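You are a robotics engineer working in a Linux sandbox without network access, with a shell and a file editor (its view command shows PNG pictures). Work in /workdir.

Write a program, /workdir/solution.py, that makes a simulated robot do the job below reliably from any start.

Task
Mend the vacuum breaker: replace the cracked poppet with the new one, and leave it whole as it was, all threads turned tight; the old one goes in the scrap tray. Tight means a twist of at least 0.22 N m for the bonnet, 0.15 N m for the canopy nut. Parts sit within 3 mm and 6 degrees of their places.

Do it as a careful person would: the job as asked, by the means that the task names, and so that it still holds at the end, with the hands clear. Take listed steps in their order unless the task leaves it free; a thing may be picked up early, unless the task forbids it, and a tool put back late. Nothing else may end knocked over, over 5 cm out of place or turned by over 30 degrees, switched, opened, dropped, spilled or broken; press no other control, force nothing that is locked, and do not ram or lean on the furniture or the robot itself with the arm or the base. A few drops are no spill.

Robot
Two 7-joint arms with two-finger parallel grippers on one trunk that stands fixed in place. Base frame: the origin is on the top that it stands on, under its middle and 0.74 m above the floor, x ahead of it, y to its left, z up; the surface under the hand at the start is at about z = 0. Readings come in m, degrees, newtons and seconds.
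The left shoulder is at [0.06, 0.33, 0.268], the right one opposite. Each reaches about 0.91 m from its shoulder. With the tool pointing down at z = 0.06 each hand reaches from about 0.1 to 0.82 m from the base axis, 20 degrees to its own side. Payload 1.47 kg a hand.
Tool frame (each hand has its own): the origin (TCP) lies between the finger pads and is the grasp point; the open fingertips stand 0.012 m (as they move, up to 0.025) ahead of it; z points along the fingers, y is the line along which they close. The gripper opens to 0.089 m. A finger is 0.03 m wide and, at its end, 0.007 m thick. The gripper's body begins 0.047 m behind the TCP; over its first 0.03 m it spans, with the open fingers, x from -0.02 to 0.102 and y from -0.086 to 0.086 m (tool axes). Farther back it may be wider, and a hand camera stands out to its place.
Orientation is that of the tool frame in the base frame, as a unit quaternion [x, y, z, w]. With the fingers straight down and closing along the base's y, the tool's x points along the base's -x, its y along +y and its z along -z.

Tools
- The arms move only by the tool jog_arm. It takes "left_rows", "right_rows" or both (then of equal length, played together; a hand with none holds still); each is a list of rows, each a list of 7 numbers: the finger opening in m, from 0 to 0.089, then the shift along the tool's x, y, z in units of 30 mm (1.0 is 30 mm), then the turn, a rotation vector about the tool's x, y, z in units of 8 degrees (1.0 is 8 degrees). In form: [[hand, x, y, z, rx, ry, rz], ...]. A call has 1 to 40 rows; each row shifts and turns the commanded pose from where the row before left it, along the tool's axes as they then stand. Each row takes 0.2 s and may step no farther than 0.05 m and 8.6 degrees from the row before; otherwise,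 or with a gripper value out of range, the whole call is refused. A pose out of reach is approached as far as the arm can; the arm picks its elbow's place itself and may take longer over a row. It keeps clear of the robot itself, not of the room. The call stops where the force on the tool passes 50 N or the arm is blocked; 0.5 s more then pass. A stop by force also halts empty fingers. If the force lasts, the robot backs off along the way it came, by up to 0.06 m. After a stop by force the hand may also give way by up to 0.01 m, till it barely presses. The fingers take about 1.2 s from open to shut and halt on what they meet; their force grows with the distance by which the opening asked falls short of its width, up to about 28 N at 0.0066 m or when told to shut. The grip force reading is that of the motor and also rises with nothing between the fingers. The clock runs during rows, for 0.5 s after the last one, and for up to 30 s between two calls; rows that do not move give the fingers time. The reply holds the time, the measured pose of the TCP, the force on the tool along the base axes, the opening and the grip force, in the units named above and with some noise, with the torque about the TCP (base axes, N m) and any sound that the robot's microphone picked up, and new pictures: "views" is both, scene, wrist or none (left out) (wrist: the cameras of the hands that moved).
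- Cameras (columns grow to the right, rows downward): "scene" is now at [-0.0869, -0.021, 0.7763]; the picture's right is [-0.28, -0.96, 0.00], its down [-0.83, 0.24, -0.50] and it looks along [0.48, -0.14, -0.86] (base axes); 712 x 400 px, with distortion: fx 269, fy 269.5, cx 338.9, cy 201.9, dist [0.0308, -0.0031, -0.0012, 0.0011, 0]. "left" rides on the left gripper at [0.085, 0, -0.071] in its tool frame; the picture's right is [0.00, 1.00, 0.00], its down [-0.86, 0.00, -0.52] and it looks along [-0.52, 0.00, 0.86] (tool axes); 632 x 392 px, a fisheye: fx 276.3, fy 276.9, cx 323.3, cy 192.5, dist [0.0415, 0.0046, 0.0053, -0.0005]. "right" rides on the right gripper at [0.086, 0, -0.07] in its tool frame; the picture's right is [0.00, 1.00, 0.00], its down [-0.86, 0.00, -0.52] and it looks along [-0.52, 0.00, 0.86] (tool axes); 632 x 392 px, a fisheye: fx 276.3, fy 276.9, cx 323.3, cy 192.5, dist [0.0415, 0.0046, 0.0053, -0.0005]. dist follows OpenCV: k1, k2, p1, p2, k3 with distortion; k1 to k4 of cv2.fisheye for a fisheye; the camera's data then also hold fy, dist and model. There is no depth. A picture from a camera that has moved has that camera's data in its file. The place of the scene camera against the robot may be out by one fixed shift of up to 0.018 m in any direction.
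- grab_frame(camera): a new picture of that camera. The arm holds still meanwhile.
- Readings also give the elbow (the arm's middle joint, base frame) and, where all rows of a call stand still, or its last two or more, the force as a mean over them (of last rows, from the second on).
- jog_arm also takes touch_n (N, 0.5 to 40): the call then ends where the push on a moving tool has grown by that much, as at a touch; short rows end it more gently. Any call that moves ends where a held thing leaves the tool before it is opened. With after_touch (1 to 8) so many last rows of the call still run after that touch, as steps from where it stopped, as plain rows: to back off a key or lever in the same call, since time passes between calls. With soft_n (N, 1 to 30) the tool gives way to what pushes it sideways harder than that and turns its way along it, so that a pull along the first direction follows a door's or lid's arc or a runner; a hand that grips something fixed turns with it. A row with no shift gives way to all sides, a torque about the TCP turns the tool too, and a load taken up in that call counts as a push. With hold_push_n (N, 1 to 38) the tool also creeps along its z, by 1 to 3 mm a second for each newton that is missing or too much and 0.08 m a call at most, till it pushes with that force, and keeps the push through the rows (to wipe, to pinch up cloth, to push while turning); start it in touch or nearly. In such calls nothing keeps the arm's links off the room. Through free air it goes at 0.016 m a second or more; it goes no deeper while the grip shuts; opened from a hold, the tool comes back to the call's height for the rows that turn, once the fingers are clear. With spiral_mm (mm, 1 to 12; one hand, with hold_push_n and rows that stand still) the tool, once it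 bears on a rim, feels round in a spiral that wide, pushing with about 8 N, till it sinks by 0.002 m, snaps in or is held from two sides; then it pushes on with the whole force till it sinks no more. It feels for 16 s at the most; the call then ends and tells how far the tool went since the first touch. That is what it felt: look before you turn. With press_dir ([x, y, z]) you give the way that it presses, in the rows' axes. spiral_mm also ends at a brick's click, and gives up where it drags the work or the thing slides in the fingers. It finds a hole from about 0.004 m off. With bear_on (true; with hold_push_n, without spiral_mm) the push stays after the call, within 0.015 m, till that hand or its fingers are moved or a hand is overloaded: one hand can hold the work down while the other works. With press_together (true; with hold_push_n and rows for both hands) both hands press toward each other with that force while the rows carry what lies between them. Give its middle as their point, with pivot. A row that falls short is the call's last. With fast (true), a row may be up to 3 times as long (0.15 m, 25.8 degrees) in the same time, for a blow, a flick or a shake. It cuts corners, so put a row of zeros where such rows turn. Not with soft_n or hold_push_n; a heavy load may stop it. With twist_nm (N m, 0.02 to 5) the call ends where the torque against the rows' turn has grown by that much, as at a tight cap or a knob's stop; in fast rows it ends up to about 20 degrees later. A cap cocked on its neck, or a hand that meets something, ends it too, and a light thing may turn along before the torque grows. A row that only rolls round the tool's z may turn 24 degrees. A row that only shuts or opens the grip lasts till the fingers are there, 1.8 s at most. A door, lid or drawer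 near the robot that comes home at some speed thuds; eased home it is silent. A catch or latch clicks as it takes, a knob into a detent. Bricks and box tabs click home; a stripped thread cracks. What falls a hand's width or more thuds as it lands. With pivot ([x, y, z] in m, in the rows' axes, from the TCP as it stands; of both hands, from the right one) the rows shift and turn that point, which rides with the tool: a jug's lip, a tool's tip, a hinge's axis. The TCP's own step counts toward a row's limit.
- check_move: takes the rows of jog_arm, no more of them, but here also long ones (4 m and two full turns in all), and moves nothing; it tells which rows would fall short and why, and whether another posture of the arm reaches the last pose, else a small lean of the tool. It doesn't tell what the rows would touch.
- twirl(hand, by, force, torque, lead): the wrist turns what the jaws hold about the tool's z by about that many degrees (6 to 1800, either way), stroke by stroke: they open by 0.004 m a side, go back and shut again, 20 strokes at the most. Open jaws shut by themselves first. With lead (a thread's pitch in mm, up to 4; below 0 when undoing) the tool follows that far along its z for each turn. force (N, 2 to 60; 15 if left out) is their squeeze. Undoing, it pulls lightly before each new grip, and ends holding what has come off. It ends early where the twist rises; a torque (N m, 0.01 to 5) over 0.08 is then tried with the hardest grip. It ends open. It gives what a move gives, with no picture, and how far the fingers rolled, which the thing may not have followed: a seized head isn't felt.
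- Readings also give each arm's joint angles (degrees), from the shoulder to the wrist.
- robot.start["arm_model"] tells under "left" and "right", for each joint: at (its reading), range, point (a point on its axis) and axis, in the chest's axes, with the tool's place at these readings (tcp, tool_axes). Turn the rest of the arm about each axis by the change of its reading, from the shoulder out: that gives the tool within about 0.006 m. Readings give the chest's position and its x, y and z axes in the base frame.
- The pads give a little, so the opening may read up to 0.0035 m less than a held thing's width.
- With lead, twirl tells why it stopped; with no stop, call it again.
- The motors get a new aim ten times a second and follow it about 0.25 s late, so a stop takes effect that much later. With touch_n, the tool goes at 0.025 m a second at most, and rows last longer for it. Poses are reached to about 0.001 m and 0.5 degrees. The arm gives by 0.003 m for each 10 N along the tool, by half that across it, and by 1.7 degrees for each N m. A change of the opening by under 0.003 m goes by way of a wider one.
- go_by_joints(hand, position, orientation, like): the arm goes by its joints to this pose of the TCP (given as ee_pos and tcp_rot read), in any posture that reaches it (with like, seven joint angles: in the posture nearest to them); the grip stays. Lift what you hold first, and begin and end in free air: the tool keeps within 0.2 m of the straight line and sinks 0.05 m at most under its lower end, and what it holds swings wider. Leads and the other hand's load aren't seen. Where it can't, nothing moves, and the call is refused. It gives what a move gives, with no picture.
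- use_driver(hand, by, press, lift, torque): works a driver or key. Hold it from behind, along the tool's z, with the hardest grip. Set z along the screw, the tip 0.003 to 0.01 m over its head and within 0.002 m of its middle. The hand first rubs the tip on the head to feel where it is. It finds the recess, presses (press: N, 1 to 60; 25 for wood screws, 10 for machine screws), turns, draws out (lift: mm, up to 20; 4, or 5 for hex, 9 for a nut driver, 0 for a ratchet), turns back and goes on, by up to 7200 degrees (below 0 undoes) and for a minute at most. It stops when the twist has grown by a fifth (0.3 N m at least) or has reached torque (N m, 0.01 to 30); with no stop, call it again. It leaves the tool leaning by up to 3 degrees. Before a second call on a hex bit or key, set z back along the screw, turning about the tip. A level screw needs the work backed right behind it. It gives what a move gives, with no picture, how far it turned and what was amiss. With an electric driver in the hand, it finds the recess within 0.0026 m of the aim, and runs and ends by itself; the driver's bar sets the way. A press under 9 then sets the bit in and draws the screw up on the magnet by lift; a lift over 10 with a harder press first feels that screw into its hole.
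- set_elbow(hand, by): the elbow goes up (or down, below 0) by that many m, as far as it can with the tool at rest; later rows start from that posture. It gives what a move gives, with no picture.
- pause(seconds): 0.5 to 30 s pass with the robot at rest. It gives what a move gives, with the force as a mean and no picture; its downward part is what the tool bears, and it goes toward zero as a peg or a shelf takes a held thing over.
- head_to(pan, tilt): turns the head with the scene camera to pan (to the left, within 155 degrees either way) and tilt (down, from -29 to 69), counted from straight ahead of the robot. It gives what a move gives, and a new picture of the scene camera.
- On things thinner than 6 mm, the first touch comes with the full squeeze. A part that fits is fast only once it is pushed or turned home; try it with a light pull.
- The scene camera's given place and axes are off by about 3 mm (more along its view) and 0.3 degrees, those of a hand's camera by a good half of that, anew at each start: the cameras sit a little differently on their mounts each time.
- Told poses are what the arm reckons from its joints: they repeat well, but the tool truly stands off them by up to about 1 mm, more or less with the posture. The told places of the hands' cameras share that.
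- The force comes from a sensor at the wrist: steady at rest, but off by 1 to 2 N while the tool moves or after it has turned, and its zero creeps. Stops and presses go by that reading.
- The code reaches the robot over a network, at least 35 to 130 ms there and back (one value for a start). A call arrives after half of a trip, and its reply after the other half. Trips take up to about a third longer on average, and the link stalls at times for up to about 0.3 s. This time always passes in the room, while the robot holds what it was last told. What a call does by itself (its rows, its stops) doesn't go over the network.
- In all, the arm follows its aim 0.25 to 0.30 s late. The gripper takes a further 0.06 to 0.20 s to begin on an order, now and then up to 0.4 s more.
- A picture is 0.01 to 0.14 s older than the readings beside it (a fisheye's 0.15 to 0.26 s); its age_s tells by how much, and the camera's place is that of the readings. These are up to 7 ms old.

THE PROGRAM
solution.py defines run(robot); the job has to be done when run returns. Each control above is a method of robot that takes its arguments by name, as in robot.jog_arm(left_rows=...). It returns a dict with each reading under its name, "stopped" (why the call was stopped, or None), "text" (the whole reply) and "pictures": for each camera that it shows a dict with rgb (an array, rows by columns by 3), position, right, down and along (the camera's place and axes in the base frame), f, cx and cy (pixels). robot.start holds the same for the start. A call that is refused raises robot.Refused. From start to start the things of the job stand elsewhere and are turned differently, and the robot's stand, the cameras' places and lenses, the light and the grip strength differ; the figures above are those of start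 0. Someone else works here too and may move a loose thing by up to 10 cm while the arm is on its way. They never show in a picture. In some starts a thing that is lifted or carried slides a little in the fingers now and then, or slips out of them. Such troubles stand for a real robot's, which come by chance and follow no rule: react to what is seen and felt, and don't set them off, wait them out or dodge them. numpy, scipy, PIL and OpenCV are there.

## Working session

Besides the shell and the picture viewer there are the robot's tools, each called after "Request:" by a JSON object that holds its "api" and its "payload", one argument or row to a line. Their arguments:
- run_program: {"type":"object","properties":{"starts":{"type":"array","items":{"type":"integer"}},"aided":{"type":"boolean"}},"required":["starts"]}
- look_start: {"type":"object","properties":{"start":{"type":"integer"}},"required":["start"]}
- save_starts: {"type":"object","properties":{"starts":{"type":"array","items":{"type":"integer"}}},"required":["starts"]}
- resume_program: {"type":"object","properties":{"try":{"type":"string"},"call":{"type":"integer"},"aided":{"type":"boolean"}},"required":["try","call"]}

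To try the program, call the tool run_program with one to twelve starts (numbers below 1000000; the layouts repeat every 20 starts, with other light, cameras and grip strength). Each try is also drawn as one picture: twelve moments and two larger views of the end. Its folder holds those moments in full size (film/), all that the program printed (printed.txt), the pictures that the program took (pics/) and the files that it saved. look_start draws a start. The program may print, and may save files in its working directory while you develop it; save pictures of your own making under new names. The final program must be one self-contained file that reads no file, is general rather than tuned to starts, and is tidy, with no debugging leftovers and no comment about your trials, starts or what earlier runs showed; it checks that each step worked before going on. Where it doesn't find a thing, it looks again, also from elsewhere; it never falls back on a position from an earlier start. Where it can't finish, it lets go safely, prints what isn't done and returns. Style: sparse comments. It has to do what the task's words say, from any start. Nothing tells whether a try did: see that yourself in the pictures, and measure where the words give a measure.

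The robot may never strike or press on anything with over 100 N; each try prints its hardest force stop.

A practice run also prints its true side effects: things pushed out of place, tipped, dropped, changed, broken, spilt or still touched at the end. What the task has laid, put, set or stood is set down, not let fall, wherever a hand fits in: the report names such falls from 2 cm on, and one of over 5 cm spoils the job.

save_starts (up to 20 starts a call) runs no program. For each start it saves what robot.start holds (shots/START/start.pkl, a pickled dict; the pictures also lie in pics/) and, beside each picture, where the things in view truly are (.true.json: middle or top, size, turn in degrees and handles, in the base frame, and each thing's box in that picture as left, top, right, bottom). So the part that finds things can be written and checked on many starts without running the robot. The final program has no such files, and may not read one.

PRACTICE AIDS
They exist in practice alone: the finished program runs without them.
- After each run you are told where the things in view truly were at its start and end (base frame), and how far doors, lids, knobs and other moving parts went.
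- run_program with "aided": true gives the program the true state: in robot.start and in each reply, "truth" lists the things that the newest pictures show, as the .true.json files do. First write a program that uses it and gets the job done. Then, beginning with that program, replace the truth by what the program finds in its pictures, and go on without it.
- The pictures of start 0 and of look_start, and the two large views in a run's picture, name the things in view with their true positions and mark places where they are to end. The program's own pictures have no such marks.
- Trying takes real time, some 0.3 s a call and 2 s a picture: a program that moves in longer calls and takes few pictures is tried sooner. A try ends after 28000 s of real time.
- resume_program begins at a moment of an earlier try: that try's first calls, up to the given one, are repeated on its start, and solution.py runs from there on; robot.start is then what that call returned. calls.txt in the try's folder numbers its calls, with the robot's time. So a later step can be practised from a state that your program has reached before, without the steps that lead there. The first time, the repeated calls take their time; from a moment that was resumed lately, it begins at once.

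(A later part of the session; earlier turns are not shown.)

```bash
cd /workdir; ./ev4.sh runs/031* | grep -vE '^DROP\S*\][0-3] F0/[0-3]:\S+ C0/[0-3]:\S+ (RESET )?g0\S+ (RESET )?OK' | cut -c1-700
```

```text
== runs/031_start0
F0/0:.68 p0 p0 p0 g0(0) !bonnet is not in fingers. F90/90:.54 C90/90:.52 g0(5) RESET p-58@0.17,0.11 p-58@0.17,0.15 p-58@0.12,0.14 p-58@0.14,0.07 p-58@0.10,0.10 p-58@0.07,0.15 p-58@0.17,0.48 p-58@0.07,-0.12 p-58@0.17,0.20 p-58@0.17,0.11 F0/0:.60 C0/0:.58 g0(0) !bonnet is not in fingers. F125/126:.55 !arm fell short. !arm fell short. !arm fell short. !in travel 
== runs/031_start1
F0/0:.64 p0 g0(2) 
DROP[0.327,-0.09,0.008]180 F180/180:.57 C180/180:.55 g0(31) g0(35) g0(39) g0(43) g0(47) g0(51) g0(55) g0(59) !canopy nut could not be picked up. g0(31) g0(35) g0(39) g0(43) g0(47) g0(51) g0(55) g0(59) !canopy nut could not be picked up. g0(31) g0(35) g0(39) g0(43) g0(47) g0(51) g0(55) g0(59) !canopy nut could not be picked up. g0(31) g0(35) g0(39) g0(43) g0(47) g0(51) g0(55) g0(59) !canopy nut could not be picked up. g0(31) g0(35) g0(39) g0(43) g0(47) g0(51) g0(55) g0(59) !FAILED 2 canopy nut could not be picked up 
== runs/031_start12
F0/0:.56 g0(0) 
DROP[0.165,-0.167,0.015]108 F108/108:.64 C108/108:.52 RESET g15(5) unseen p-58@0.18,-0.17 p-58@0.12,-0.15 p-58@0.23,-0.27 p-58@0.20,-0.22 p-58@0.08,-0.15 p-58@0.09,0.14 p-58@0.10,-0.11 p-58@0.04,0.14 p-58@0.09,0.10 p-58@0.18,-0.17 F0/0:.60 C0/0:.62 g0(0) OK 132s t1 
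DROP[0.151,-0.15,0.015]108 F108/108:.63 C108/108:.53 g15(6) p-58@0.18,-0.17 p-58@0.12,-0.15 p-58@0.23,-0.27 p-58@0.20,-0.22 p-58@0.08,-0.15 p-58@0.09,0.14 p-58@0.10,-0.11 p-58@0.27,-0.14 p-58@0.09,0.10 p-58@0.18,-0.17 F0/0:.65 C0/0:.61 g0(0) OK 123s t0 
DROP[0.302,-0.1,0.015]108 F108/108:.62 !hand cannot get at new poppet. F108/108:.59 top:.10 F108/108:.63 F108/108:.53 top:.10 F108/108:.57 F108/108:.60 F108/108:.55 F108/108:.46 RESET !hand cannot get at new poppet. F108/108:.52 top:.09 F108/108:.63 F108/108:.57 F108/108:.58 F108/108:.54 F108/108:.48 RESET !hand cannot get at new poppet. F108/108:.52 top:.10 F108/108:.63 F108/108:.56 F108/108:.58 F108/108:.54 F108/108:.50 RESET !hand cannot get at new poppet. F108/108:.53 top:.10 F108/108:.63 F108/108:.56 F108/108:.57 F108/108:.55 F108/108:.51 RESET !FAILED 3 hand cannot get at new poppet 
== runs/031_start13
F0/0:.68 g0(0) 
DROP[0.318,0.001,0.015]108 F108/108:.65 C108/108:.59 g0(20)rim RESET p-58@0.07,0.14 p-58@0.25,0.01 p-58@0.14,0.01 p-58@0.03,0.16 p-58@0.09,0.09 p-58@0.10,0.17 p-58@0.12,0.05 p-58@0.10,0.50 p-58@0.04,-0.12 p0 F108/108:.60 C108/108:.60 g15(5) !it found no way there; nothing moved. p-58@0.27,-0.04 RESET g0(1) OK 186s t0 
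DROP[0.319,0.06,0.015]108 F108/108:.69 C108/108:.60 g0(17)rim p-58@0.07,0.14 p-58@0.25,0.01 p-58@0.14,0.01 p-58@0.03,0.16 p-58@0.09,0.09 p-58@0.10,0.17 p-58@0.12,0.05 p-58@0.10,0.50 p-58@0.04,-0.12 p0 F108/108:.65 C108/108:.56 g-15(7) p-58@0.25,0.01 p-58@0.04,0.15 p-58@0.20,0.01 p-58@0.27,-0.04 p-58@0.09,0.10 p-58@0.27,-0.09 p47@0.25,0.01 F0/0:.64 F0/0:.72 C0/0:.72 RESET g0(0) OK 256s t1 
DROP[0.234,-0.1,0.015]108 F108/108:.58 C108/108:.55 g0(14)rim p-58@0.07,0.14 p-58@0.25,0.01 p-58@0.14,0.01 p-58@0.03,0.16 p-58@0.09,0.09 p-58@0.10,0.17 p-58@0.12,0.05 p-58@0.04,-0.12 p0 F108/108:.59 C108/108:.59 g15(6) !it found no way there; nothing moved. p-58@0.27,-0.04 !arm fell short. RESET g0(1) OK 182s t0 
DROP[0.274,-0.087,0.015]108 F108/108:.65 C108/108:.57 g0(14)rim p-58@0.07,0.14 p-58@0.25,0.01 p-58@0.14,0.01 p-58@0.03,0.16 p-58@0.09,0.09 p-58@0.10,0.17 p-58@0.12,0.05 p-58@0.10,0.50 p-58@0.04,-0.12 p0 F108/108:.60 C108/108:.60 RESET g15(6) p-58@0.25,0.01 p-58@0.09,0.14 p-58@0.04,0.15 p-58@0.20,0.01 p-58@0.27,-0.04 p-58@0.09,0.10 p-58@0.12,0.05 p-58@0.27,-0.09 p-58@0.25,0.01 F0/0:.65 C0/0:.69 g0(0) OK 217s t0 p0 
== runs/031_start16
F0/0:.70 p0 p0 p0 g0(0) 
DROP[0.179,-0.28,0.023]126 F125/126:.64 g0(17)rim F125/126:.64 RESET g-15(14) p-50@0.12,0.17 F90/90:.62 C90/90:.58 g15(15)rim p-58@0.07,0.13 p-58@0.04,-0.14 p-58@0.04,0.15 p-58@0.10,0.09 p15@0.07,0.13 !bonnet is not in fingers. F90/90:.63 C90/90:.56 g0(5) p-58@0.08,0.14 p-58@0.20,-0.14 p-58@0.04,0.15 p-58@0.11,-0.10 p-58@0.10,0.09 p-58@0.15,-0.12 p-58@0.12,0.05 p-58@0.12,-0.06 p-58@0.08,0.14 F0/0:.61 C0/0:.63 g0(1) OK 353s t0 
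DROP[0.266,-0.177,0.028]89 F90/89:.44 C90/89:.44 F90/89:.33 top:.09 C90/89:.45 F90/89:.39 C90/89:.45 F90/89:.45 C90/89:.44 F90/89:.40~11mm C90/89:.43 F125/89:.17~177mm RESET g0(14)rim p-58@0.07,0.13 p-58@0.04,0.15 p-58@0.10,0.09 p-58@0.10,0.50 p0 !bonnet is not in fingers. F90/90:.66 C90/90:.58 g0(5) p-58@0.08,0.14 p-58@0.20,-0.14 p-58@0.04,0.15 p-58@0.11,-0.10 p-58@0.10,0.09 p-58@0.15,-0.12 p-58@0.12,0.05 p-58@0.12,-0.06 p-58@0.08,0.14 F0/0:.62 C0/0:.62 g0(1) OK 475s t0 p0 
== runs/031_start19
F0/0:.60 p0 g0(0) 
DROP[0.306,-0.287,0.008]180 F180/180:.61 C180/180:.62 g15(19) p-58@0.28,0.02 p-58@0.05,0.15 p-58@0.08,-0.12 p-58@0.20,0.02 p-58@0.28,0.02 F180/180:.61 C180/180:.64 g-45(19) p-58@0.11,-0.15 p-58@0.07,-0.16 p-58@0.28,0.02 p-58@0.05,0.15 p-58@0.08,-0.12 p-58@0.03,-0.13 p-58@0.20,0.02 p45@0.07,-0.16 F90/90:.38 F90/90:.42 F90/90:.22~326mm top:.04 C75/90:.25~339mm F180/90:.33~275mm F90/90:.22~8mm C90/90:.47 g-15(8) p-58@0.11,-0.15 p-58@0.07,-0.16 p-58@0.15,0.01 p-58@0.28,0.02 p-58@0.08,-0.12 p-58@0.03,-0.13 p-58@0.20,0.02 p-58@0.11,-0.15 F0/0:.59 C0/0:.72 g0(0) OK 367s t0 
DROP[0.322,-0.287,0.008]180 F180/180:.61 C180/180:.62 g15(18) p-58@0.07,-0.16 p-58@0.28,0.02 p-58@0.05,0.15 p-58@0.08,-0.12 p-58@0.03,-0.13 p-58@0.20,0.02 p-58@0.07,-0.16 F180/180:.64 g-45(16) p-58@0.11,-0.15 p-58@0.07,-0.16 p-58@0.28,0.02 p-58@0.05,0.15 p-58@0.08,-0.12 p-58@0.03,-0.13 p-58@0.20,0.02 p45@0.07,-0.16 F90/90:.41 F90/90:.40 F90/90:.23~329mm top:.06 C90/90:.33~329mm F180/90:.34~277mm F90/90:.23~8mm F180/90:.24~274mm F180/90:.26~344mm RESET g15(9) p-58@0.28,0.02 p-58@0.08,-0.12 p-58@0.03,-0.13 p-58@0.20,0.02 p47@0.08,-0.12 F0/0:.70 C0/0:.74 g0(0) OK 418s t0 p0 
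== runs/031_start2
F0/0:.55 p0 p0 p0 g0(0) 
DROP[0.19,-0.136,0.034]180 F125/180:.29~11mm C90/180:.20~24mm F0/180:.37~20mm top:.15 C90/180:.19~24mm F125/180:.35~24mm C90/180:.20~23mm F125/180:.30~11mm C90/180:.21~22mm F139/180:.30~16mm C98/180:.22~11mm F90/180:.16~193mm !bonnet was not found. F90/180:.15~193mm F0/180:.29 C90/180:.19~23mm F0/180:.37~21mm top:.17 C90/180:.19~24mm F0/180:.36~17mm C90/180:.20~23mm F125/180:.30~24mm C90/180:.18~16mm F125/180:.30~27mm C90/180:.19~18mm !bonnet was not found. F0/180:.31 C90/180:.19~23mm F125/180:.29~11mm C90/180:.21~22mm F125/180:.38~26mm top:.18 C90/180:.21~24mm F125/180:.36~24mm C90/180:.20~23mm F125/180:.32~21mm C90/180:.18~12mm F135/180:.31~15mm C90/180:.18~18mm F90/180:.17~193mm !bonnet w
== runs/031_start4
F0/0:.54 p0 g0(0) !canopy nut is not in fingers. F180/180:.58 top:.11 C180/180:.63 g30(18) unseen p-58@0.16,-0.16 p-58@0.12,-0.15 p-58@0.07,-0.15 p-58@0.06,0.15 p-58@0.09,-0.11 p-58@0.16,-0.16 F90/90:.36 C90/90:.42 F90/90:.33 C90/90:.44 F90/90:.35 top:.05 C90/90:.41 F90/90:.28 C90/90:.44 F90/90:.42 C90/90:.44 F90/90:.25~5mm C90/90:.42 F90/90:.21~183mm C180/90:.27~182mm RESET g0(4) p-58@0.16,-0.16 p-58@0.12,-0.15 p-58@0.07,-0.15 p-58@0.06,0.15 p-58@0.10,0.11 p-58@0.09,-0.11 p-58@0.16,-0.16 F0/0:.61 C0/0:.67 g0(1) !canopy nut is not in fingers. F0/0:.63 C0/0:.67 RESET g0(0) unseen F0/0:.66 g0(1) 
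DROP[0.307,-0.163,0.008]180 F180/180:.54 C180/180:.59 g15(26) p-58@0.16,-0.16 p-58@0.12,-0.15 p-58@0.07,-0.15 p-58@0.06,0.15 p-58@0.09,-0.11 p-58@0.16,-0.16 !canopy nut is not in fingers. F180/180:.58 C180/180:.64 RESET g30(16) p-58@0.16,-0.16 p-58@0.12,-0.15 p-58@0.07,-0.15 p-58@0.06,0.15 p-58@0.09,-0.11 p-58@0.16,-0.16 F90/90:.38 C90/90:.43 F90/90:.25 C90/90:.42 F90/90:.22 top:.05 C90/90:.44 F90/90:.38 C90/90:.43 F90/90:.45 C90/90:.42 F90/90:.26~3mm C90/90:.44 F180/90:.30~184mm RESET g0(4) !canopy nut is not in fingers. F180/180:.50 C180/180:.55 g-45(15) p-58@0.16,-0.16 p-58@0.12,-0.15 p-58@0.07,-0.15 p-58@0.06,0.15 p-58@0.09,-0.11 p45@0.16,-0.16 F90/90:.37 C90/90:.43 F90/90:.32 C90/90:.42
== runs/031_start5
F0/0:.65 g0(0) 
DROP[0.292,-0.16,0.018]101 F108/101:.50 C108/101:.33 F108/101:.46 C108/101:.33 F108/101:.28 top:.09 C108/101:.32 F108/101:.33 C108/101:.32 F108/101:.52 C108/101:.32 F108/101:.17~158mm F108/101:.19~178mm C108/101:.09~156mm RESET !hand cannot get at new poppet. F0/101:.21~124mm top:.09 F108/101:.45 C108/101:.33 F108/101:.33 C108/101:.31 F108/101:.53 C108/101:.33 F108/101:.19~160mm C108/101:.08~188mm F108/101:.21~184mm C108/101:.07~170mm RESET !hand cannot get at new poppet. F108/101:.28 top:.09 C108/101:.30 F108/101:.44 C108/101:.31 F108/101:.35 C108/101:.33 F108/101:.53 C108/101:.32 F108/101:.18~163mm F108/101:.20~176mm C108/101:.08~189mm !new poppet was not found. F108/101:.45 C108/101:.32 F
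== runs/031_start7
F0/0:.70 p0 p0 p0 g0(4) 
DROP[0.172,0.226,0.023]126 F125/126:.62 C125/126:.55 RESET g15(15) g15(19) g-45(18)rim F125/125:.59 F90/125:.16~441mm F90/125:.17~435mm top:.19 F90/125:.18~382mm top:.19 F125/125:.19~381mm C90/125:.23~346mm F125/125:.64 F90/125:.13~369mm RESET g-45(17)rim RESET p-58@0.15,0.12 p-58@0.12,0.09 p-58@0.10,0.13 p-58@0.20,0.12 p-58@0.17,0.17 p-58@0.14,0.04 p-58@0.15,0.48 p-58@0.08,0.09 p-58@0.11,0.50 p-58@0.17,0.43 p-45@0.15,0.12 F125/126:.64 C125/126:.60 g0(13) p-58@0.17,0.11 p-58@0.17,0.15 p-58@0.12,0.14 p-58@0.14,0.07 p-58@0.21,0.12 p-58@0.10,0.10 p-58@0.15,-0.03 p-58@0.14,0.03 p-58@0.26,0.11 p-58@0.07,0.14 p-58@0.17,0.20 p35@0.17,0.11 F90/90:.53 C90/90:.60 g0(5) p-58@0.17,0.11 p-58@0.17,0.15 p-
```

```bash
cd /workdir && wc -l src/*.py && cat src/a_parts.py src/b_view.py
```

```text
  211 src/a_parts.py
   92 src/b_view.py
  240 src/c_fit.py
   65 src/d_bench.py
  167 src/e_arm.py
  463 src/f_hand.py
  266 src/g_job.py
 1504 total
"""Replaces the poppet of the vacuum breaker with the left arm, guided by its hand camera."""
from collections import Counter, defaultdict, namedtuple
from copy import copy
from dataclasses import dataclass, replace
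from functools import lru_cache
from itertools import product

import cv2
import numpy as np
from scipy import ndimage
from scipy.optimize import minimize
from scipy.spatial.transform import Rotation

UP = np.array([0.0, 0.0, 1.0])
FLAT = 1 - UP
WIDE = 0.089
CAMERA = np.array([0.085, 0.0, -0.071])
BODY_RADIUS, RIM, STUD = 0.031, 0.116, 0.173
TRAY_HALF, TRAY_FLOOR, TRAY_TOP = np.array([0.055, 0.045]), 0.004, 0.028

Pose = namedtuple("Pose", "foot axis")
Tray = namedtuple("Tray", "centre yaw")
Find = namedtuple("Find", "score pose edge", defaults=[None, 0.0])
Aim = namedtuple("Aim", "position roll pitch", defaults=[0.0])
Option = namedtuple("Option", "aim opening cost by_rim", defaults=[0, False])


@dataclass(frozen=True)
class Part:
    """A turned part as a stack of drums; heights count from its foot."""

    name: str
    drums: tuple  # radius, bottom, top, tint; the fingers take the second
    rings: tuple  # round edges: radius, height, weight (below 0 where there must be none)
    hold: float  # height of the fingertips
    seat: float  # height of its foot in the whole breaker
    leans: tuple = ()  # how its axis leans when it has fallen over
    rights: float = 60.0  # the lean up to which it rights itself
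    pitch: float = 0.0
    thread: float = 0.0  # degrees from free to tight
    torque: float = 0.0

    @property
    def radius(self):
        return max(drum[0] for drum in self.drums)

    @property
    def height(self):
        return max(drum[2] for drum in self.drums)

    @property
    def width(self):
        return 2 * self.drums[1][0]

    @property
    def entry(self):
        """The height of its foot as it first meets the breaker."""
        return STUD if self.seat > RIM else RIM

    def level(self, undone):
        """The height of its foot when it is so many degrees from tight."""
        return self.seat + np.clip(undone, 0, self.thread) / 360 * self.pitch

    def safe_lean(self, least):
        """The smallest lean from the given one on at which it can be let go without tumbling."""
        if least <= self.rights:
            return least
        return max(least, next((angle for angle in self.leans if angle > least - 18), 0))


def poppet(name, tint, seal):
    drums = (0.0225, 0.001, 0.008, tint), (0.007, 0.008, 0.056, tint), (0.0053, 0.056, 0.058, tint), (0.0215, 0, 0.001, seal)
    rings = (0.0215, 0, 0.4), (0.0225, 0.001, 0.4), (0.0225, 0.008, 1), (0.007, 0.056, 0.7), (0.0053, 0.058, 0.7)
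    return Part(name, drums, rings, hold=0.04, seat=0.075, leans=(108,))


NUT = Part("canopy nut", drums=((0.0072, 0, 0.0055, "pale"), (0.0147, 0.0055, 0.015, "pale")),
           rings=((0.0041, 0, 1.5), (0.0072, 0, 1), (0.0072, 0.0055, 1), (0.0147, 0.0055, 0.7),
                  (0.0147, 0.015, 1), (0.0085, 0.015, -2), (0.0041, 0.015, 1.5)),
           hold=0.0025, seat=0.159, leans=(90, 180), pitch=0.00125, thread=2160, torque=0.28)
CANOPY = Part("canopy", drums=((0.042, 0, 0.0208, "brass"), (0.013, 0.0208, 0.038, "brass")),
              rings=((0.042, 0, 0.7), (0.042, 0.0208, 1), (0.0128, 0.038, 0.7), (0.0045, 0.038, 1.5)),
              hold=0.026, seat=0.121)
BONNET = Part("bonnet", drums=((0.023, 0, 0.011, "black"), (0.0275, 0.011, 0.0345, "black"), (0.004, 0.0345, 0.068, "pale")),
              rings=((0.0165, 0, 1), (0.023, 0.001, 0.5), (0.0275, 0.011, 1), (0.0275, 0.0345, 1),
                     (0.0255, 0.037, 0.5), (0.0041, 0.037, 1), (0.0033, 0.068, 0.3)),
              hold=0.016, seat=0.105, leans=(90, 125), rights=44, pitch=0.002, thread=1080, torque=0.4)
OLD = poppet("cracked poppet", "brown", "black")
NEW = poppet("new poppet", "pale", "red")
WHOLE = Part("vacuum breaker", drums=((0.03, 0.04, 0.121, "brass"), (0.042, 0.121, 0.142, "brass"),
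                                      (0.0147, 0.164, 0.174, "pale")),
             rings=((0.042, 0.142, 1), (0.0147, 0.174, 2), (0.0043, 0.174, 1)), hold=0, seat=0)


class Trouble(Exception):
    """A step did not work out."""


def wrap(angle):
    return (angle + 180) % 360 - 180


def unit(vector):
    return vector / (np.linalg.norm(vector, axis=-1, keepdims=True) + 1e-12)


def lean(axis):
    return np.degrees(np.arccos(np.clip(axis[2], -1, 1)))


def bearing(vector):
    return np.degrees(np.arctan2(vector[1], vector[0]))


def standing_pitch(axis):
    """The pitch of the tool at which an axis given in the tool frame points up."""
    return np.degrees(np.arctan2(-axis[0], -axis[2]))


def ranked(finds):
    return sorted(finds, key=lambda find: -find.score)


def best_of(finds):
    return next(iter(ranked(finds)), Find(0))


def middle(part, pose):
    return pose.foot + pose.axis * part.height / 2


def frame(axis):
    side = unit(np.cross(axis, [1, 0, 0] if abs(axis[0]) < 0.9 else [0, 1, 0]))
    return np.column_stack([np.cross(side, axis), side, axis])


def lattice(*ranges):
    return np.stack(np.meshgrid(*ranges, indexing="ij"), -1).astype(float)


def circle(radius, height, count):
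    angles = np.arange(count) * 2 * np.pi / count
    return np.column_stack([radius * np.cos(angles), radius * np.sin(angles), np.full(count, height)])


def disc(centre, radius, spacing=0.003):
    steps = np.arange(-int(radius / spacing), int(radius / spacing) + 1) * spacing
    offsets = lattice(steps, steps, [0]).reshape(-1, 3)
    return centre + offsets[np.linalg.norm(offsets, axis=1) <= radius]


def apart(a, b):
    """The distance as seen from above."""
    return np.linalg.norm((a - b)[..., :2], axis=-1)


def surface(part, pose):
    rings = [circle(radius * share, height, 40) for radius, bottom, top, _ in part.drums
             for height in np.linspace(bottom, top, 6) for share in np.linspace(1, 0, 2 + int(radius / 0.005))]
    return pose.foot + np.vstack(rings) @ frame(pose.axis).T


def rim_of(part, pose):
    """For a part on its side: an upright stand-in for gripping the crest of its rim, and the pose of that."""
    length = max(top for radius, _, top, _ in part.drums if radius == part.radius)
    crest = pose.foot + pose.axis * length / 2 + (part.radius - 0.006) * unit(UP - pose.axis[2] * pose.axis)
    drums = (part.height, 0, 0.002, None), (length / 2 + 0.0015, 0, crest[2] + 0.006, None)
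    return replace(part, drums=drums, hold=crest[2] - 0.006), Pose(crest * FLAT, UP)


def tray_corners(tray):
    corners = lattice(*np.outer(TRAY_HALF, [-1, 1]), [0, TRAY_TOP]).reshape(-1, 3)
    return tray.centre + Rotation.from_euler("z", tray.yaw, degrees=True).apply(corners)


def tray_depth(tray, points):
    """How far the points lie within the tray's outline, seen from above."""
    local = (points - tray.centre) @ Rotation.from_euler("z", tray.yaw, degrees=True).as_matrix()
    return np.min(TRAY_HALF - np.abs(local[..., :2]), axis=-1)


def fingertip(opening):
    """How far the fingertips stand ahead of the TCP; they swing on links."""
    return np.sqrt(0.055 ** 2 - (opening / 2 - 0.009) ** 2) - 0.030


def hand_blocks(opening):
    """The gripper as convex blocks, each by two sections: z, x from, x to, y from, y to."""
    tip, gap = fingertip(opening), opening / 2
    finger = [(tip, -0.015, 0.015, gap, gap + 0.007),
              (tip - 0.036, -0.016, 0.016, gap, gap + 0.016),
              (tip - 0.058, -0.017, 0.017, gap, gap + 0.036),
              (-0.09, -0.018, 0.018, 0.01, 0.05)]
    other = [(z, x0, x1, -y1, -y0) for z, x0, x1, y0, y1 in finger]
    palm = [(-0.047, -0.02, 0.02, -0.05, 0.05), (-0.1, -0.038, 0.038, -0.055, 0.055),
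            (-0.3, -0.06, 0.06, -0.06, 0.06)]
    camera = [(-0.06, 0.06, 0.102, -0.025, 0.025), (-0.12, 0.02, 0.12, -0.03, 0.03)]
    return [np.array(pair) for piece in (finger, other, palm, camera) for pair in zip(piece, piece[1:])]


def block_points(block, spacing):
    def steps(a, b):
        return np.linspace(a, b, 2 + int(np.max(np.abs(b - a)) / spacing))

    return np.vstack([lattice(steps(x0, x1), steps(y0, y1), [z]).reshape(-1, 3)
                      for z, x0, x1, y0, y1 in steps(*block)])


@lru_cache(maxsize=16)
def hand_points(opening):
    return np.vstack([block_points(block, 0.012) for block in hand_blocks(opening)])


def ramp(value, zero, one):
    return np.clip((value - zero) / (one - zero), 0, 1).astype(np.float32)


def band(value, zero, low, high, end):
    return ramp(value, zero, low) * ramp(value, end, high)


def classify(rgb):
    """How likely each pixel is of each tint, judged against the green mat; shade leaves greenness as it is."""
    red, light, blue = np.moveaxis(np.log(cv2.GaussianBlur(rgb, (0, 0), 1.2) + 4), -1, 0)
    green, warm = light - 0.6 * red - 0.4 * blue, red - blue
    mat = ndimage.binary_erosion((light > np.log(35)) & (green > 0.07) & (np.abs(warm) < 0.4), iterations=3)
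    levels = 0.13, 0.05, np.log(100)
    if mat.sum() > 500:
        levels = np.median(green[mat]), np.percentile(warm[mat], 20), np.percentile(light[mat], 80)
    green, warm, light = green - levels[0], warm - levels[1], light - levels[2]
    unshaded = warm + 0.22 * np.clip(light, -1.3, 0)
    grey = band(green, -0.26, -0.18, -0.08, -0.045) * band(warm, -0.25, -0.12, 0.5, 0.65)
    glare = ramp(rgb[..., 0], 225, 250)
    return {
        "pale": grey * ramp(light, -1.3, -0.7),
        "black": np.maximum(grey * ramp(light, 0.2, -0.3), ramp(light, -1.4, -1.8)),
        "brass": np.maximum(ramp(green, -0.09, -0.04) * ramp(unshaded, 0.25, 0.4), 0.6 * glare),
        "brown": band(green, -0.32, -0.22, -0.06, -0.02) * ramp(warm, 0.35, 0.5),
        "red": ramp(green, -0.22, -0.34) * ramp(warm, 0.1, 0.3),
        "mat": ramp(green, -0.085, -0.055) * ramp(np.abs(unshaded), 0.27, 0.17) * band(light, -2, -1.7, 0.5, 0.65),
    }


class View:
    """A picture of the hand camera with its colour classes and its edges."""

    def __init__(self, reading):
        picture = reading["pictures"]["left"]
        self.rgb = np.asarray(picture["rgb"], np.float32)
        self.origin = np.array(picture["position"], float)
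        left, _, right = np.linalg.svd([picture["right"], picture["down"], picture["along"]])
        self.axes = left @ right
        self.focal = np.array([picture["f"], picture["fy"]])
        self.centre = np.array([picture["cx"], picture["cy"]])
        self.dist = picture["dist"]
        self.tool = Rotation.from_quat(reading["left_tcp_rot"]).as_matrix()
        self.tints = classify(self.rgb)
        self.tensors = {}
        rows, columns = np.indices(self.rgb.shape[:2])
        self.clear = np.float32(np.hypot(columns - self.centre[0], rows - self.centre[1]) < 0.49 * self.rgb.shape[1])
        for block in hand_blocks(reading["left_opening"])[:7]:
            self.paint(self.clear, reading["left_ee_pos"] + block_points(block, 0.02) @ self.tool.T, 0)

    def correct(self, on_hand, in_room):
        self.origin = self.origin + self.tool @ on_hand + in_room
        return self

    def project(self, points):
        x, y, z = np.moveaxis((points - self.origin) @ self.axes.T, -1, 0)
        radius = np.hypot(x, y) + 1e-12
        angle = np.arctan2(radius, z)
        k, square = self.dist, angle * angle
        gain = angle * (1 + square * (k[0] + square * (k[1] + square * (k[2] + square * k[3])))) / radius
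        return np.stack([x * gain, y * gain], -1) * self.focal + self.centre

    @staticmethod
    def sample(image, pixels):
        flat = np.clip(pixels, -9, 9999).astype(np.float32).reshape(1, -1, 2)
        values = [cv2.remap(image, flat[:, i:i + 30000], None, cv2.INTER_LINEAR)[0]
                  for i in range(0, flat.shape[1], 30000)]
        return np.concatenate(values).reshape(pixels.shape[:-1] + image.shape[2:])

    def at(self, image, points):
        return self.sample(image, self.project(points))

    def paint(self, image, points, value):
        hull = cv2.convexHull(np.clip(self.project(points), -3000, 3000).astype(np.int32))
        cv2.fillConvexPoly(image, hull, value)
        cv2.polylines(image, [hull], True, value, 5)

    def without(self, points):
        """The same view, blind where the given thing stands."""
        other = copy(self)
        other.clear = self.clear.copy()
        self.paint(other.clear, points, 0)
        return other

    def tensor(self, blur):
        if blur not in self.tensors:
            image = cv2.GaussianBlur(np.log(self.rgb + 20), (0, 0), blur)
            dx, dy = cv2.Scharr(image, -1, 1, 0) / 32, cv2.Scharr(image, -1, 0, 1) / 32
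            self.tensors[blur] = np.dstack([(dx * dx).mean(2), (dx * dy).mean(2), (dy * dy).mean(2)])
        return self.tensors[blur]
```

```bash
cd /workdir && cat src/c_fit.py src/d_bench.py
```

```text
def cast(part, eye, targets):
    """Rays from the eye through the targets, in the part's frame: depth, drum and flatness of what each hits."""
    rays = targets - eye
    a, b = np.sum(rays[:, :2] ** 2, 1) + 1e-12, rays[:, :2] @ eye[:2]
    depths, flats = [], []
    for radius, bottom, top, _ in part.drums:
        root = np.sqrt(np.maximum(b * b - a * (eye[:2] @ eye[:2] - radius ** 2), 0))
        near, far = np.sort(np.subtract([[bottom], [top]], eye[2]) / (rays[:, 2] + 1e-12), 0)
        enter, leave = np.maximum(near, (-b - root) / a), np.minimum(far, (-b + root) / a)
        depths.append(np.where(enter < leave, enter, np.inf))
        flats.append(enter == near)
    drum = np.argmin(depths, 0)
    return np.min(depths, 0), drum, np.choose(drum, flats)


def edge_strength(view, points, tangents, blur):
    pixels = view.project(points)
    u, v = unit(view.project(points + 1e-4 * tangents) - pixels).T
    xx, xy, yy = view.sample(view.tensor(blur), pixels).T
    across = xx * v * v - 2 * xy * u * v + yy * u * u
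    strength = np.sqrt(np.maximum(2 * across - xx - yy, 0)) * np.hypot(blur, 0.8)
    return strength / (strength + 0.06)


class Sketch:
    """What a part would look like in one view; it stays valid for poses nearby."""

    def __init__(self, part, pose, view):
        self.view = view
        self.axes = frame(pose.axis)
        eye = (view.origin - pose.foot) @ self.axes
        self.draw_edges(part, eye)
        self.draw_patches(part, eye)
        self.edge_weights *= view.at(view.clear, pose.foot + self.edges)
        self.edge_total = np.maximum(self.edge_weights, 0).sum() + 1e-6

    def draw_edges(self, part, eye):
        points, tangents, weights = [], [], []
        for radius, height, weight in part.rings:
            ring = circle(radius, height, int(20 + 1200 * radius))
            points += [ring]
            tangents += [np.cross(UP, ring) / radius]
            weights += [weight] * len(ring)
        for radius, bottom, top, _ in part.drums:
            spread = np.arccos(min(radius / (np.hypot(*eye[:2]) + 1e-9), 1))
            for angle in np.arctan2(eye[1], eye[0]) + np.array([-spread, spread]):
                line = lattice([radius * np.cos(angle)], [radius * np.sin(angle)],
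                               np.arange(bottom + 0.002, top, 0.004)).reshape(-1, 3)
                points += [line]
                tangents += [np.tile(UP, (len(line), 1))]
                weights += [min(spread, 1)] * len(line)
        points = np.vstack(points)
        seen = cast(part, eye, points)[0] > 0.997
        self.edges, self.tangents = points[seen] @ self.axes.T, np.vstack(tangents)[seen] @ self.axes.T
        self.edge_weights = np.array(weights, float)[seen]

    def draw_patches(self, part, eye):
        centre = part.height / 2 * UP
        steps = np.linspace(-1.3, 1.3, 26) * np.hypot(part.radius, part.height / 2)
        points = centre + lattice(steps, steps, [0]).reshape(-1, 3) @ frame(unit(eye - centre)).T
        depth, drum, flat = cast(part, eye, points)
        inside = np.isfinite(depth)
        border = ndimage.binary_dilation(inside.reshape(26, 26), iterations=3).ravel() & ~inside
        hits = eye + (points - eye)[inside] * depth[inside, None]
        normals = np.where(flat[inside, None], np.sign(eye - hits) * UP, unit(hits * (1 - UP)))
        self.inside, self.border = hits @ self.axes.T, points[border] @ self.axes.T
        self.weights = 0.2 + np.maximum(normals @ self.axes[2], 0)  # upright sides mirror the mat
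        self.tints = np.array([drum[3] for drum in part.drums])[drum[inside]]

    def colour_match(self, feet):
        """For each place: how well the part's colours fill its shape and end there, and the share in view."""
        view = self.view
        inner, outer = view.project(feet[:, None] + self.inside), view.project(feet[:, None] + self.border)
        shown, around = view.sample(view.clear, inner) * self.weights, view.sample(view.clear, outer)
        filled = spilt = 0
        for tint in set(self.tints):
            own = self.tints == tint
            filled += np.sum(shown[:, own] * view.sample(view.tints[tint], inner[:, own]), 1)
            spilt += np.average(own, weights=self.weights) * np.sum(around * view.sample(view.tints[tint], outer), 1)
        match = filled / (shown.sum(1) + 1e-6) * (1 - spilt / (around.sum(1) + 1e-6))
        return match, shown.sum(1) / self.weights.sum()

    def edge_match(self, foot, blur, turn=np.eye(3)):
        strength = edge_strength(self.view, foot + self.edges @ turn.T, self.tangents @ turn.T, blur)
        return strength @ self.edge_weights / (self.edge_total + 5)


def climb(score, size, step=1.5, blurs=(2.4, 0.8)):
    """Maximises score(values, blur) from zero, first on blurred edges and then on sharp ones."""
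    values = np.zeros(size)
    for blur in blurs:
        simplex = values + np.vstack([np.zeros(size), np.eye(size)]) * step * blur / 2.4
        values = minimize(lambda trial: -score(trial, blur), values, method="Nelder-Mead",
                          options={"initial_simplex": simplex, "xatol": 0.04, "fatol": 1e-3}).x
    return values


def calibrate(views, breaker):
    """From views all round the whole breaker: its axis, the error of the camera's place and how well they fit."""
    sketches = [(Sketch(part, Pose(breaker + part.seat * UP, UP), view), part)
                for view in views for part in (NUT, CANOPY)]

    def score(values, blur):
        axis, shift = breaker + [*values[:2] / 1000, 0], values[2:] / 1000
        placed = [(sketch, axis + part.seat * UP - sketch.view.tool @ shift) for sketch, part in sketches]
        if blur > 3:
            return np.mean([sketch.colour_match(foot[None])[0] for sketch, foot in placed]) - 200 * shift @ shift
        return np.mean([sketch.edge_match(foot, blur) for sketch, foot in placed])

    values = climb(score, 5, blurs=(6, 2.4, 0.8))
    return breaker + [*values[:2] / 1000, 0], values[2:] / 1000, score(values, 0.8)


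def colour_score(sketches, feet):
    match, shown = np.swapaxes([sketch.colour_match(feet) for sketch in sketches], 0, 1)
    return np.sum(match * shown ** 2, 0) / (np.sum(shown ** 2, 0) + 0.05)


def edge_score(sketches, foot, blur=0.8, turn=np.eye(3)):
    return np.average([sketch.edge_match(foot, blur, turn) for sketch in sketches],
                      weights=[sketch.edge_total for sketch in sketches])


def refine(part, views, pose, shifts=np.eye(3)[:2], turns=(), step=2.0, blurs=(2.4, 0.8)):
    """Fits the part's edges, letting it shift along and turn about the given directions."""
    moves = np.array([[*shift / 1000, 0, 0, 0] for shift in shifts] + [[0, 0, 0, *turn / 30] for turn in turns])
    sketches = [Sketch(part, pose, view) for view in views]

    def placed(values):
        move = values @ moves
        turn = cv2.Rodrigues(move[3:])[0]
        return middle(part, pose) + move[:3] - turn @ pose.axis * part.height / 2, turn

    def score(values, blur):
        foot, turn = placed(values)
        return edge_score(sketches, foot, blur, turn)

    foot, turn = placed(climb(score, len(moves), step, blurs))
    return judge(part, views, Pose(foot, turn @ pose.axis))


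def judge(part, views, pose):
    sketches = [Sketch(part, pose, view) for view in views]
    edge = edge_score(sketches, pose.foot)
    return Find(edge * (colour_score(sketches, pose.foot[None])[0] + 0.15), pose, edge)


def scan(part, views, feet, axis=UP, count=3):
    """The best few of the places by colour."""
    radius, _, top, _ = max(part.drums)
    core = circle(0.65 * radius, top, 8) @ frame(axis).T
    hints = [view.at(np.max([view.tints[drum[3]] for drum in part.drums], 0) * view.clear, feet[:, None] + core).mean(1)
             for view in views]
    feet = feet[np.max(hints, 0) > 0.25]
    scores = np.zeros(len(feet))
    tiles = np.floor((feet - feet.min(0, initial=9))[:, :2] / 0.05) @ [1, 1000]
    for tile in np.unique(tiles):
        here = tiles == tile
        pose = Pose(feet[here].mean(0), axis)
        scores[here] = colour_score([Sketch(part, pose, view) for view in views], feet[here])
    best = []
    while len(best) < count and scores.max(initial=0) > 0.1:
        foot = feet[scores.argmax()]
        best.append(Find(scores.max(), Pose(foot, axis)))
        scores[np.linalg.norm(feet - foot, axis=1) < 0.6 * part.radius] = 0
    return best


def upright_fits(part, views, feet, count=3):
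    return [refine(part, views, guess.pose) for guess in scan(part, views, feet, UP, count)]


def leaning(angle, step=360):
    """Axes that lean by the angle, all round."""
    headings = range(0, 360, step if angle < 180 else 360)
    return [Rotation.from_euler("yz", [angle, heading], degrees=True).apply(UP) for heading in headings]


def fallen_poses(part):
    """The ways in which the part can lie, with its middle over the origin."""
    for angle in part.leans:
        for axis in leaning(angle, 20):
            points = surface(part, Pose(np.zeros(3), axis))
            yield Pose(-points.mean(0) * FLAT - points[:, 2].min() * UP, axis)


def fit_resting(part, views, pose):
    if not 10 < lean(pose.axis) < 170:
        return refine(part, views, pose)
    rough = refine(part, views, pose, turns=[UP], blurs=[2.4])
    return refine(part, views, rough.pose, turns=[UP])


def fit_freely(part, views, pose):
    for step in (4, 2):
        find = refine(part, views, pose, np.eye(3), frame(pose.axis).T[:2], step)
        pose = find.pose
    return find._replace(score=0.8 * find.score)


def fit_propped(part, views, pose):
    """Lets the part rise and lean, as where it lies on something."""
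    find = fit_freely(part, views, pose)
    rise = surface(part, find.pose)[:, 2].min() - surface(part, pose)[:, 2].min()
    plain = rise < 0.004 and abs(lean(find.pose.axis) - lean(pose.axis)) < 7
    return find._replace(score=0) if plain or rise < -0.004 else find


def perched_fits(part, views, breaker):
    """The part back in its place on the breaker, or hanging askew on top of it."""
    seated = fit_resting(part, views, Pose(breaker + part.level(part.thread) * UP, UP))
    heights = np.arange(part.seat - 0.01, part.entry + 0.01, 0.005) + part.height / 2
    middles = np.vstack([disc(breaker + height * UP, 0.028, 0.004) for height in heights])
    guesses = [guess for axis in leaning(0) + leaning(20, 60) + leaning(45, 40)
               for guess in scan(part, views, middles - axis * part.height / 2, axis, 1)]
    finds = [fit_freely(part, views, guess.pose) for guess in ranked(guesses)[:5]]
    return finds + [seated._replace(score=1.2 * seated.score * (apart(seated.pose.foot, breaker) < 0.003))]


def fit_held(part, view, pose):
    """Between the pads a part can only slide and tip in their plane."""
    sideways, across, along = view.tool.T
    sketch = Sketch(part, pose, view)
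    feet = [pose.foot + x * sideways + z * along
            for x in np.arange(-0.01, 0.0101, 0.001) for z in np.arange(-0.009, 0.0141, 0.001)]
    foot = max(feet, key=lambda trial: sketch.edge_match(trial, 0.8))
    slid = refine(part, [view], pose._replace(foot=foot), [sideways, along], [across], 1.5, [0.8])
    steady = refine(part, [view], pose, [sideways], (), 1.5, [0.8])
    same = np.linalg.norm(slid.pose.foot - steady.pose.foot) < 0.0022 and slid.pose.axis @ pose.axis > 0.999
    return steady if same or steady.edge > slid.edge else slid


def fit_on_axis(part, views, pose):
    """The part on the breaker's axis, at or above the given height."""
    sketches = [Sketch(part, pose, view) for view in views]
    feet = pose.foot + np.arange(-0.004, 0.02, 0.001)[:, None] * UP
    foot = max(feet, key=lambda trial: edge_score(sketches, trial))
    return refine(part, views, pose._replace(foot=foot), np.eye(3), (), 1.5, [0.8])


class Bench:
    """A chart of the bench top: a cell is free where the mat shows in enough pictures."""

    CELL = 0.005
    CORNER = np.array([-0.15, -0.7])

    def __init__(self):
        self.cells = lattice(np.arange(self.CORNER[0], 0.8, self.CELL),
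                             np.arange(self.CORNER[1], 0.6, self.CELL), [0])[:, :, 0]
        self.heights = np.zeros(self.cells.shape[:2], np.float32)

    def chart(self, views, known):
        """Leaves out the known things. The wider a covered patch, the taller it is taken to be."""
        votes, layers = 0, np.array([self.cells, self.cells + 0.03 * UP])
        for view in views:
            mat = view.tints["mat"] - 0.4
            for points in known:
                view.paint(mat, points, 0.05)
            votes = votes + view.at(mat * view.clear, layers)
        covered = ndimage.binary_opening(votes.min(0) <= 0, border_value=1)
        depth = self.distance(~covered)
        broad, wide = (self.distance(depth > size) < size for size in (0.035, 0.075))
        steep = np.minimum(0.02 + 2.7 * self.distance(~wide), 0.27)
        self.heights = np.select([wide, broad, covered], [steep, 0.1, 0.055]).astype(np.float32)

    def around(self, point, radius):
        return apart(self.cells, point) <= radius

    def patch(self, point):
        """The covered cells that hang together round the point."""
        labels = ndimage.label(((self.heights > 0) | self.around(point, 0.045)) & self.around(point, 0.13))[0]
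        return labels == labels[self.index(point)]

    def index(self, points):
        index = np.rint((points[..., :2] - self.CORNER) / self.CELL).astype(int)
        return tuple(np.moveaxis(np.clip(index, 0, np.array(self.heights.shape) - 1), -1, 0))

    def distance(self, marked):
        if not marked.any():
            return np.full(marked.shape, np.inf)
        return ndimage.distance_transform_edt(~marked) * self.CELL

    def widen(self, heights, margin):
        steps = np.arange(-round(margin / self.CELL), round(margin / self.CELL) + 1) * self.CELL
        return cv2.dilate(heights, (np.hypot(*np.meshgrid(steps, steps)) < margin + 0.002).astype(np.uint8))

    def find_tray(self, views):
        rim = self.cells + 0.9 * TRAY_TOP * UP
        shown = sum(view.at(view.clear, rim) for view in views)
        red = sum(view.at(view.tints["red"] * view.clear, rim) for view in views)
        steps = np.arange(-18, 19) * self.CELL
        best = (0.45, None)
        for yaw in range(0, 180, 10):
            depth = tray_depth(Tray(0, yaw), lattice(steps, steps, [0])[:, :, 0])
            inner, outer = (np.float32(np.abs(depth - inset) < 0.008) for inset in (0.008, -0.012))
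            filled, spilt = (cv2.filter2D(red, -1, zone) / (cv2.filter2D(shown, -1, zone) + 15) for zone in (inner, outer))
            scores = filled - spilt
            if scores.max() > best[0]:
                best = (scores.max(), Tray(self.best(scores), yaw))
        return best[1]

    def best(self, scores):
        return self.cells[np.unravel_index(scores.argmax(), scores.shape)]
```

```bash
cd /workdir && cat src/e_arm.py
```

```text
def raised(aim, height):
    return aim._replace(position=aim.position + height * UP)


def forward_kinematics(start, hand, angles):
    model = start["arm_model"][hand]
    position, axes = np.array(model["tcp"], float), np.array(model["tool_axes"], float)
    for angle, at, point, axis in reversed(list(zip(angles, model["at"], model["point"], model["axis"]))):
        turn = Rotation.from_rotvec(np.radians(angle - at) * np.array(axis))
        position, axes = turn.apply(position - point) + point, turn.apply(axes)
    chest = np.array(start["chest axes"])
    return start["chest position"] + position @ chest, Rotation.from_matrix((axes @ chest).T)


class Arm:
    """The left arm. An aim's roll is about its last joint's angle; its pitch tips the camera side down."""

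    UPPER_ARM, FOREARM, CRANK, HAND = 0.298, 0.351, 0.076, 0.247
    KINK = 12.7
    EASY_SPOT = np.array([0.25, 0.0, 0.17])

    def __init__(self, robot):
        self.robot = robot
        self.reading = robot.start
        self.shoulder = np.add(robot.start["chest position"], robot.start["arm_model"]["left"]["point"][1])
        self.grip = WIDE
        self.ordered = self.position, self.rotation

    @property
    def position(self):
        return np.array(self.reading["left_ee_pos"], float)

    @property
    def rotation(self):
        return Rotation.from_quat(self.reading["left_tcp_rot"])

    @property
    def opening(self):
        return self.reading["left_opening"]

    @property
    def twist(self):
        return self.reading["left_torque"][2]

    @property
    def aim(self):
        position, rotation = self.ordered
        _, across, along = rotation.as_matrix().T
        pitch = np.degrees(np.arctan2(along @ np.cross(across, UP), -along[2]))
        return Aim(position, self.roll_for(bearing(across) - 90, position), pitch)

    def roll_for(self, yaw, position):
        return wrap(yaw - bearing(position - self.shoulder) - 180)

    def rotation_of(self, aim):
        yaw = aim.roll - self.roll_for(0, aim.position)
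        return Rotation.from_euler("ZY", [yaw, 180 - aim.pitch], degrees=True)

    def backed(self, aim, distance):
        return aim._replace(position=aim.position - distance * self.rotation_of(aim).apply(UP))

    def wrist(self, aim):
        """The place of the sixth joint and its bend with the elbow up; no bend means out of reach."""
        along, outward = self.rotation_of(aim).apply(UP), unit((aim.position - self.shoulder) * FLAT)
        place = aim.position - self.HAND * along - self.CRANK * unit(outward - (outward @ along) * along)
        span = np.linalg.norm(place - self.shoulder)
        if not 0.1 < span < self.UPPER_ARM + self.FOREARM - 0.003:
            return place, 0
        slope = (np.arccos((span ** 2 + self.FOREARM ** 2 - self.UPPER_ARM ** 2) / (2 * span * self.FOREARM))
                 - np.arcsin((place - self.shoulder)[2] / span))
        return place, np.degrees(np.arctan2(-along[2], along @ outward) - slope) - self.KINK

    def line(self, start, goal, step=0.04):
        length = np.linalg.norm(goal.position - start.position)
        swing = wrap(self.roll_for(0, goal.position) - self.roll_for(0, start.position))
        turn = np.hypot(abs(goal.roll - start.roll - swing) + 0.5 * abs(swing), goal.pitch - start.pitch)
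        count = int(max(length / step, turn / 7.8)) + 1
        return [Aim(*(a + (b - a) * (i + 1) / count for a, b in zip(start, goal))) for i in range(count)]

    def chain(self, corners, step=0.04):
        return [aim for start, goal in zip(corners, corners[1:]) for aim in self.line(start, goal, step)]

    def rows(self, aims):
        (position, rotation), rows = self.ordered, []
        for aim in aims:
            back, rotation = rotation.inv(), self.rotation_of(aim)
            shift, turn = back.apply(aim.position - position), np.degrees((back * rotation).as_rotvec())
            rows.append([float(value) for value in (self.grip, *shift / 0.03, *turn / 8)])
            position = aim.position
        return rows

    def jog(self, rows, **options):
        """Plays the rows and tells why they were cut short, if they were."""
        for i in range(0, len(rows), 40):
            self.reading = self.robot.jog_arm(left_rows=rows[i:i + 40], **options)
            self.track(rows[i:i + 40], "hold_push_n" in options)
            if self.reading["stopped"]:
                break
        return self.reading["stopped"]

    def track(self, rows, pressed):
        """Rows count from the ordered pose, which the measured one only scatters around."""
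        position, rotation = self.ordered
        for row in np.array(rows):
            position = position + rotation.apply(0.03 * row[1:4])
            rotation = rotation * Rotation.from_rotvec(np.radians(8 * row[4:]))
        stopped = self.reading["stopped"] or ""
        if stopped or pressed:
            position = position * FLAT + self.position * UP
        error = self.position - position
        astray = np.any(np.abs(error) > [0.0025, 0.0025, 0.008]) or (rotation.inv() * self.rotation).magnitude() > 0.06
        if astray or stopped and "row's line" not in stopped:
            position, rotation = self.position, self.rotation
        self.ordered = position, rotation

    def trim(self):
        """In free air, draws the reckoned order a little toward the measured pose."""
        position, rotation = self.ordered
        turn = (rotation.inv() * self.rotation).as_rotvec()
        self.ordered = position + 0.3 * (self.position - position), rotation * Rotation.from_rotvec(0.3 * turn)

    def rest(self, count=1, **options):
        self.jog([[float(self.grip), 0, 0, 0, 0, 0, 0]] * count, **options)

        if opening != self.grip:
            self.grip = opening
            self.rest()

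    def can_follow(self, aims):
        sparse = aims[::-1][::len(aims) // 40 + 1][::-1]
        try:
            return "every row is in reach" in self.robot.check_move(left_rows=self.rows(sparse))["text"]
        except self.robot.Refused:
            return False

    def move(self, goal, step=0.04, **options):
        return self.jog(self.rows(self.line(self.aim, goal, step)), **options)

    def level(self):
        """Takes out any sideways tilt, which an aim cannot express."""
        turn = np.degrees((self.ordered[1].inv() * self.rotation_of(self.aim)).as_rotvec())
        count = int(np.linalg.norm(turn) / 2)
        self.jog([[float(self.grip), 0, 0, 0, *(turn / count / 8).tolist()] for _ in range(count)])

    def reset_posture(self):
        like = [float(-bearing(self.position - self.shoulder)), 0, 0, 100, 0, 75, float(self.aim.roll)]
        self.reading = self.robot.go_by_joints(hand="left", position=self.position.tolist(), like=like,
                                               orientation=self.rotation_of(self.aim).as_quat().tolist())
        self.rest()
        self.ordered = self.position, self.rotation

    def miss(self, goal):
        """The distance from the goal, with a degree counted as a millimetre."""
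        turn = (self.rotation.inv() * self.rotation_of(goal)).magnitude()
        return max(np.linalg.norm(self.position - goal.position), np.degrees(turn) / 1000)

    def turn(self, angle, pitch=0.0, rate=23, pull=0.0, **options):
        """Rolls about the tool's axis, anticlockwise from above, rising by the pitch for each turn."""
        count = int(abs(angle) / rate) + 1
        grip, step = float(self.grip), float(angle / count)
        rows = [[grip, 0, 0, -pitch * step / 360 / 0.03, 0, 0, -step / 8]] * count
        if pull:
            rows += [[grip, 0, 0, -share * pull / 0.03, 0, 0, 0] for share in (0, 0.5, 0.5, 0)]
        return self.jog(rows, **options)
```

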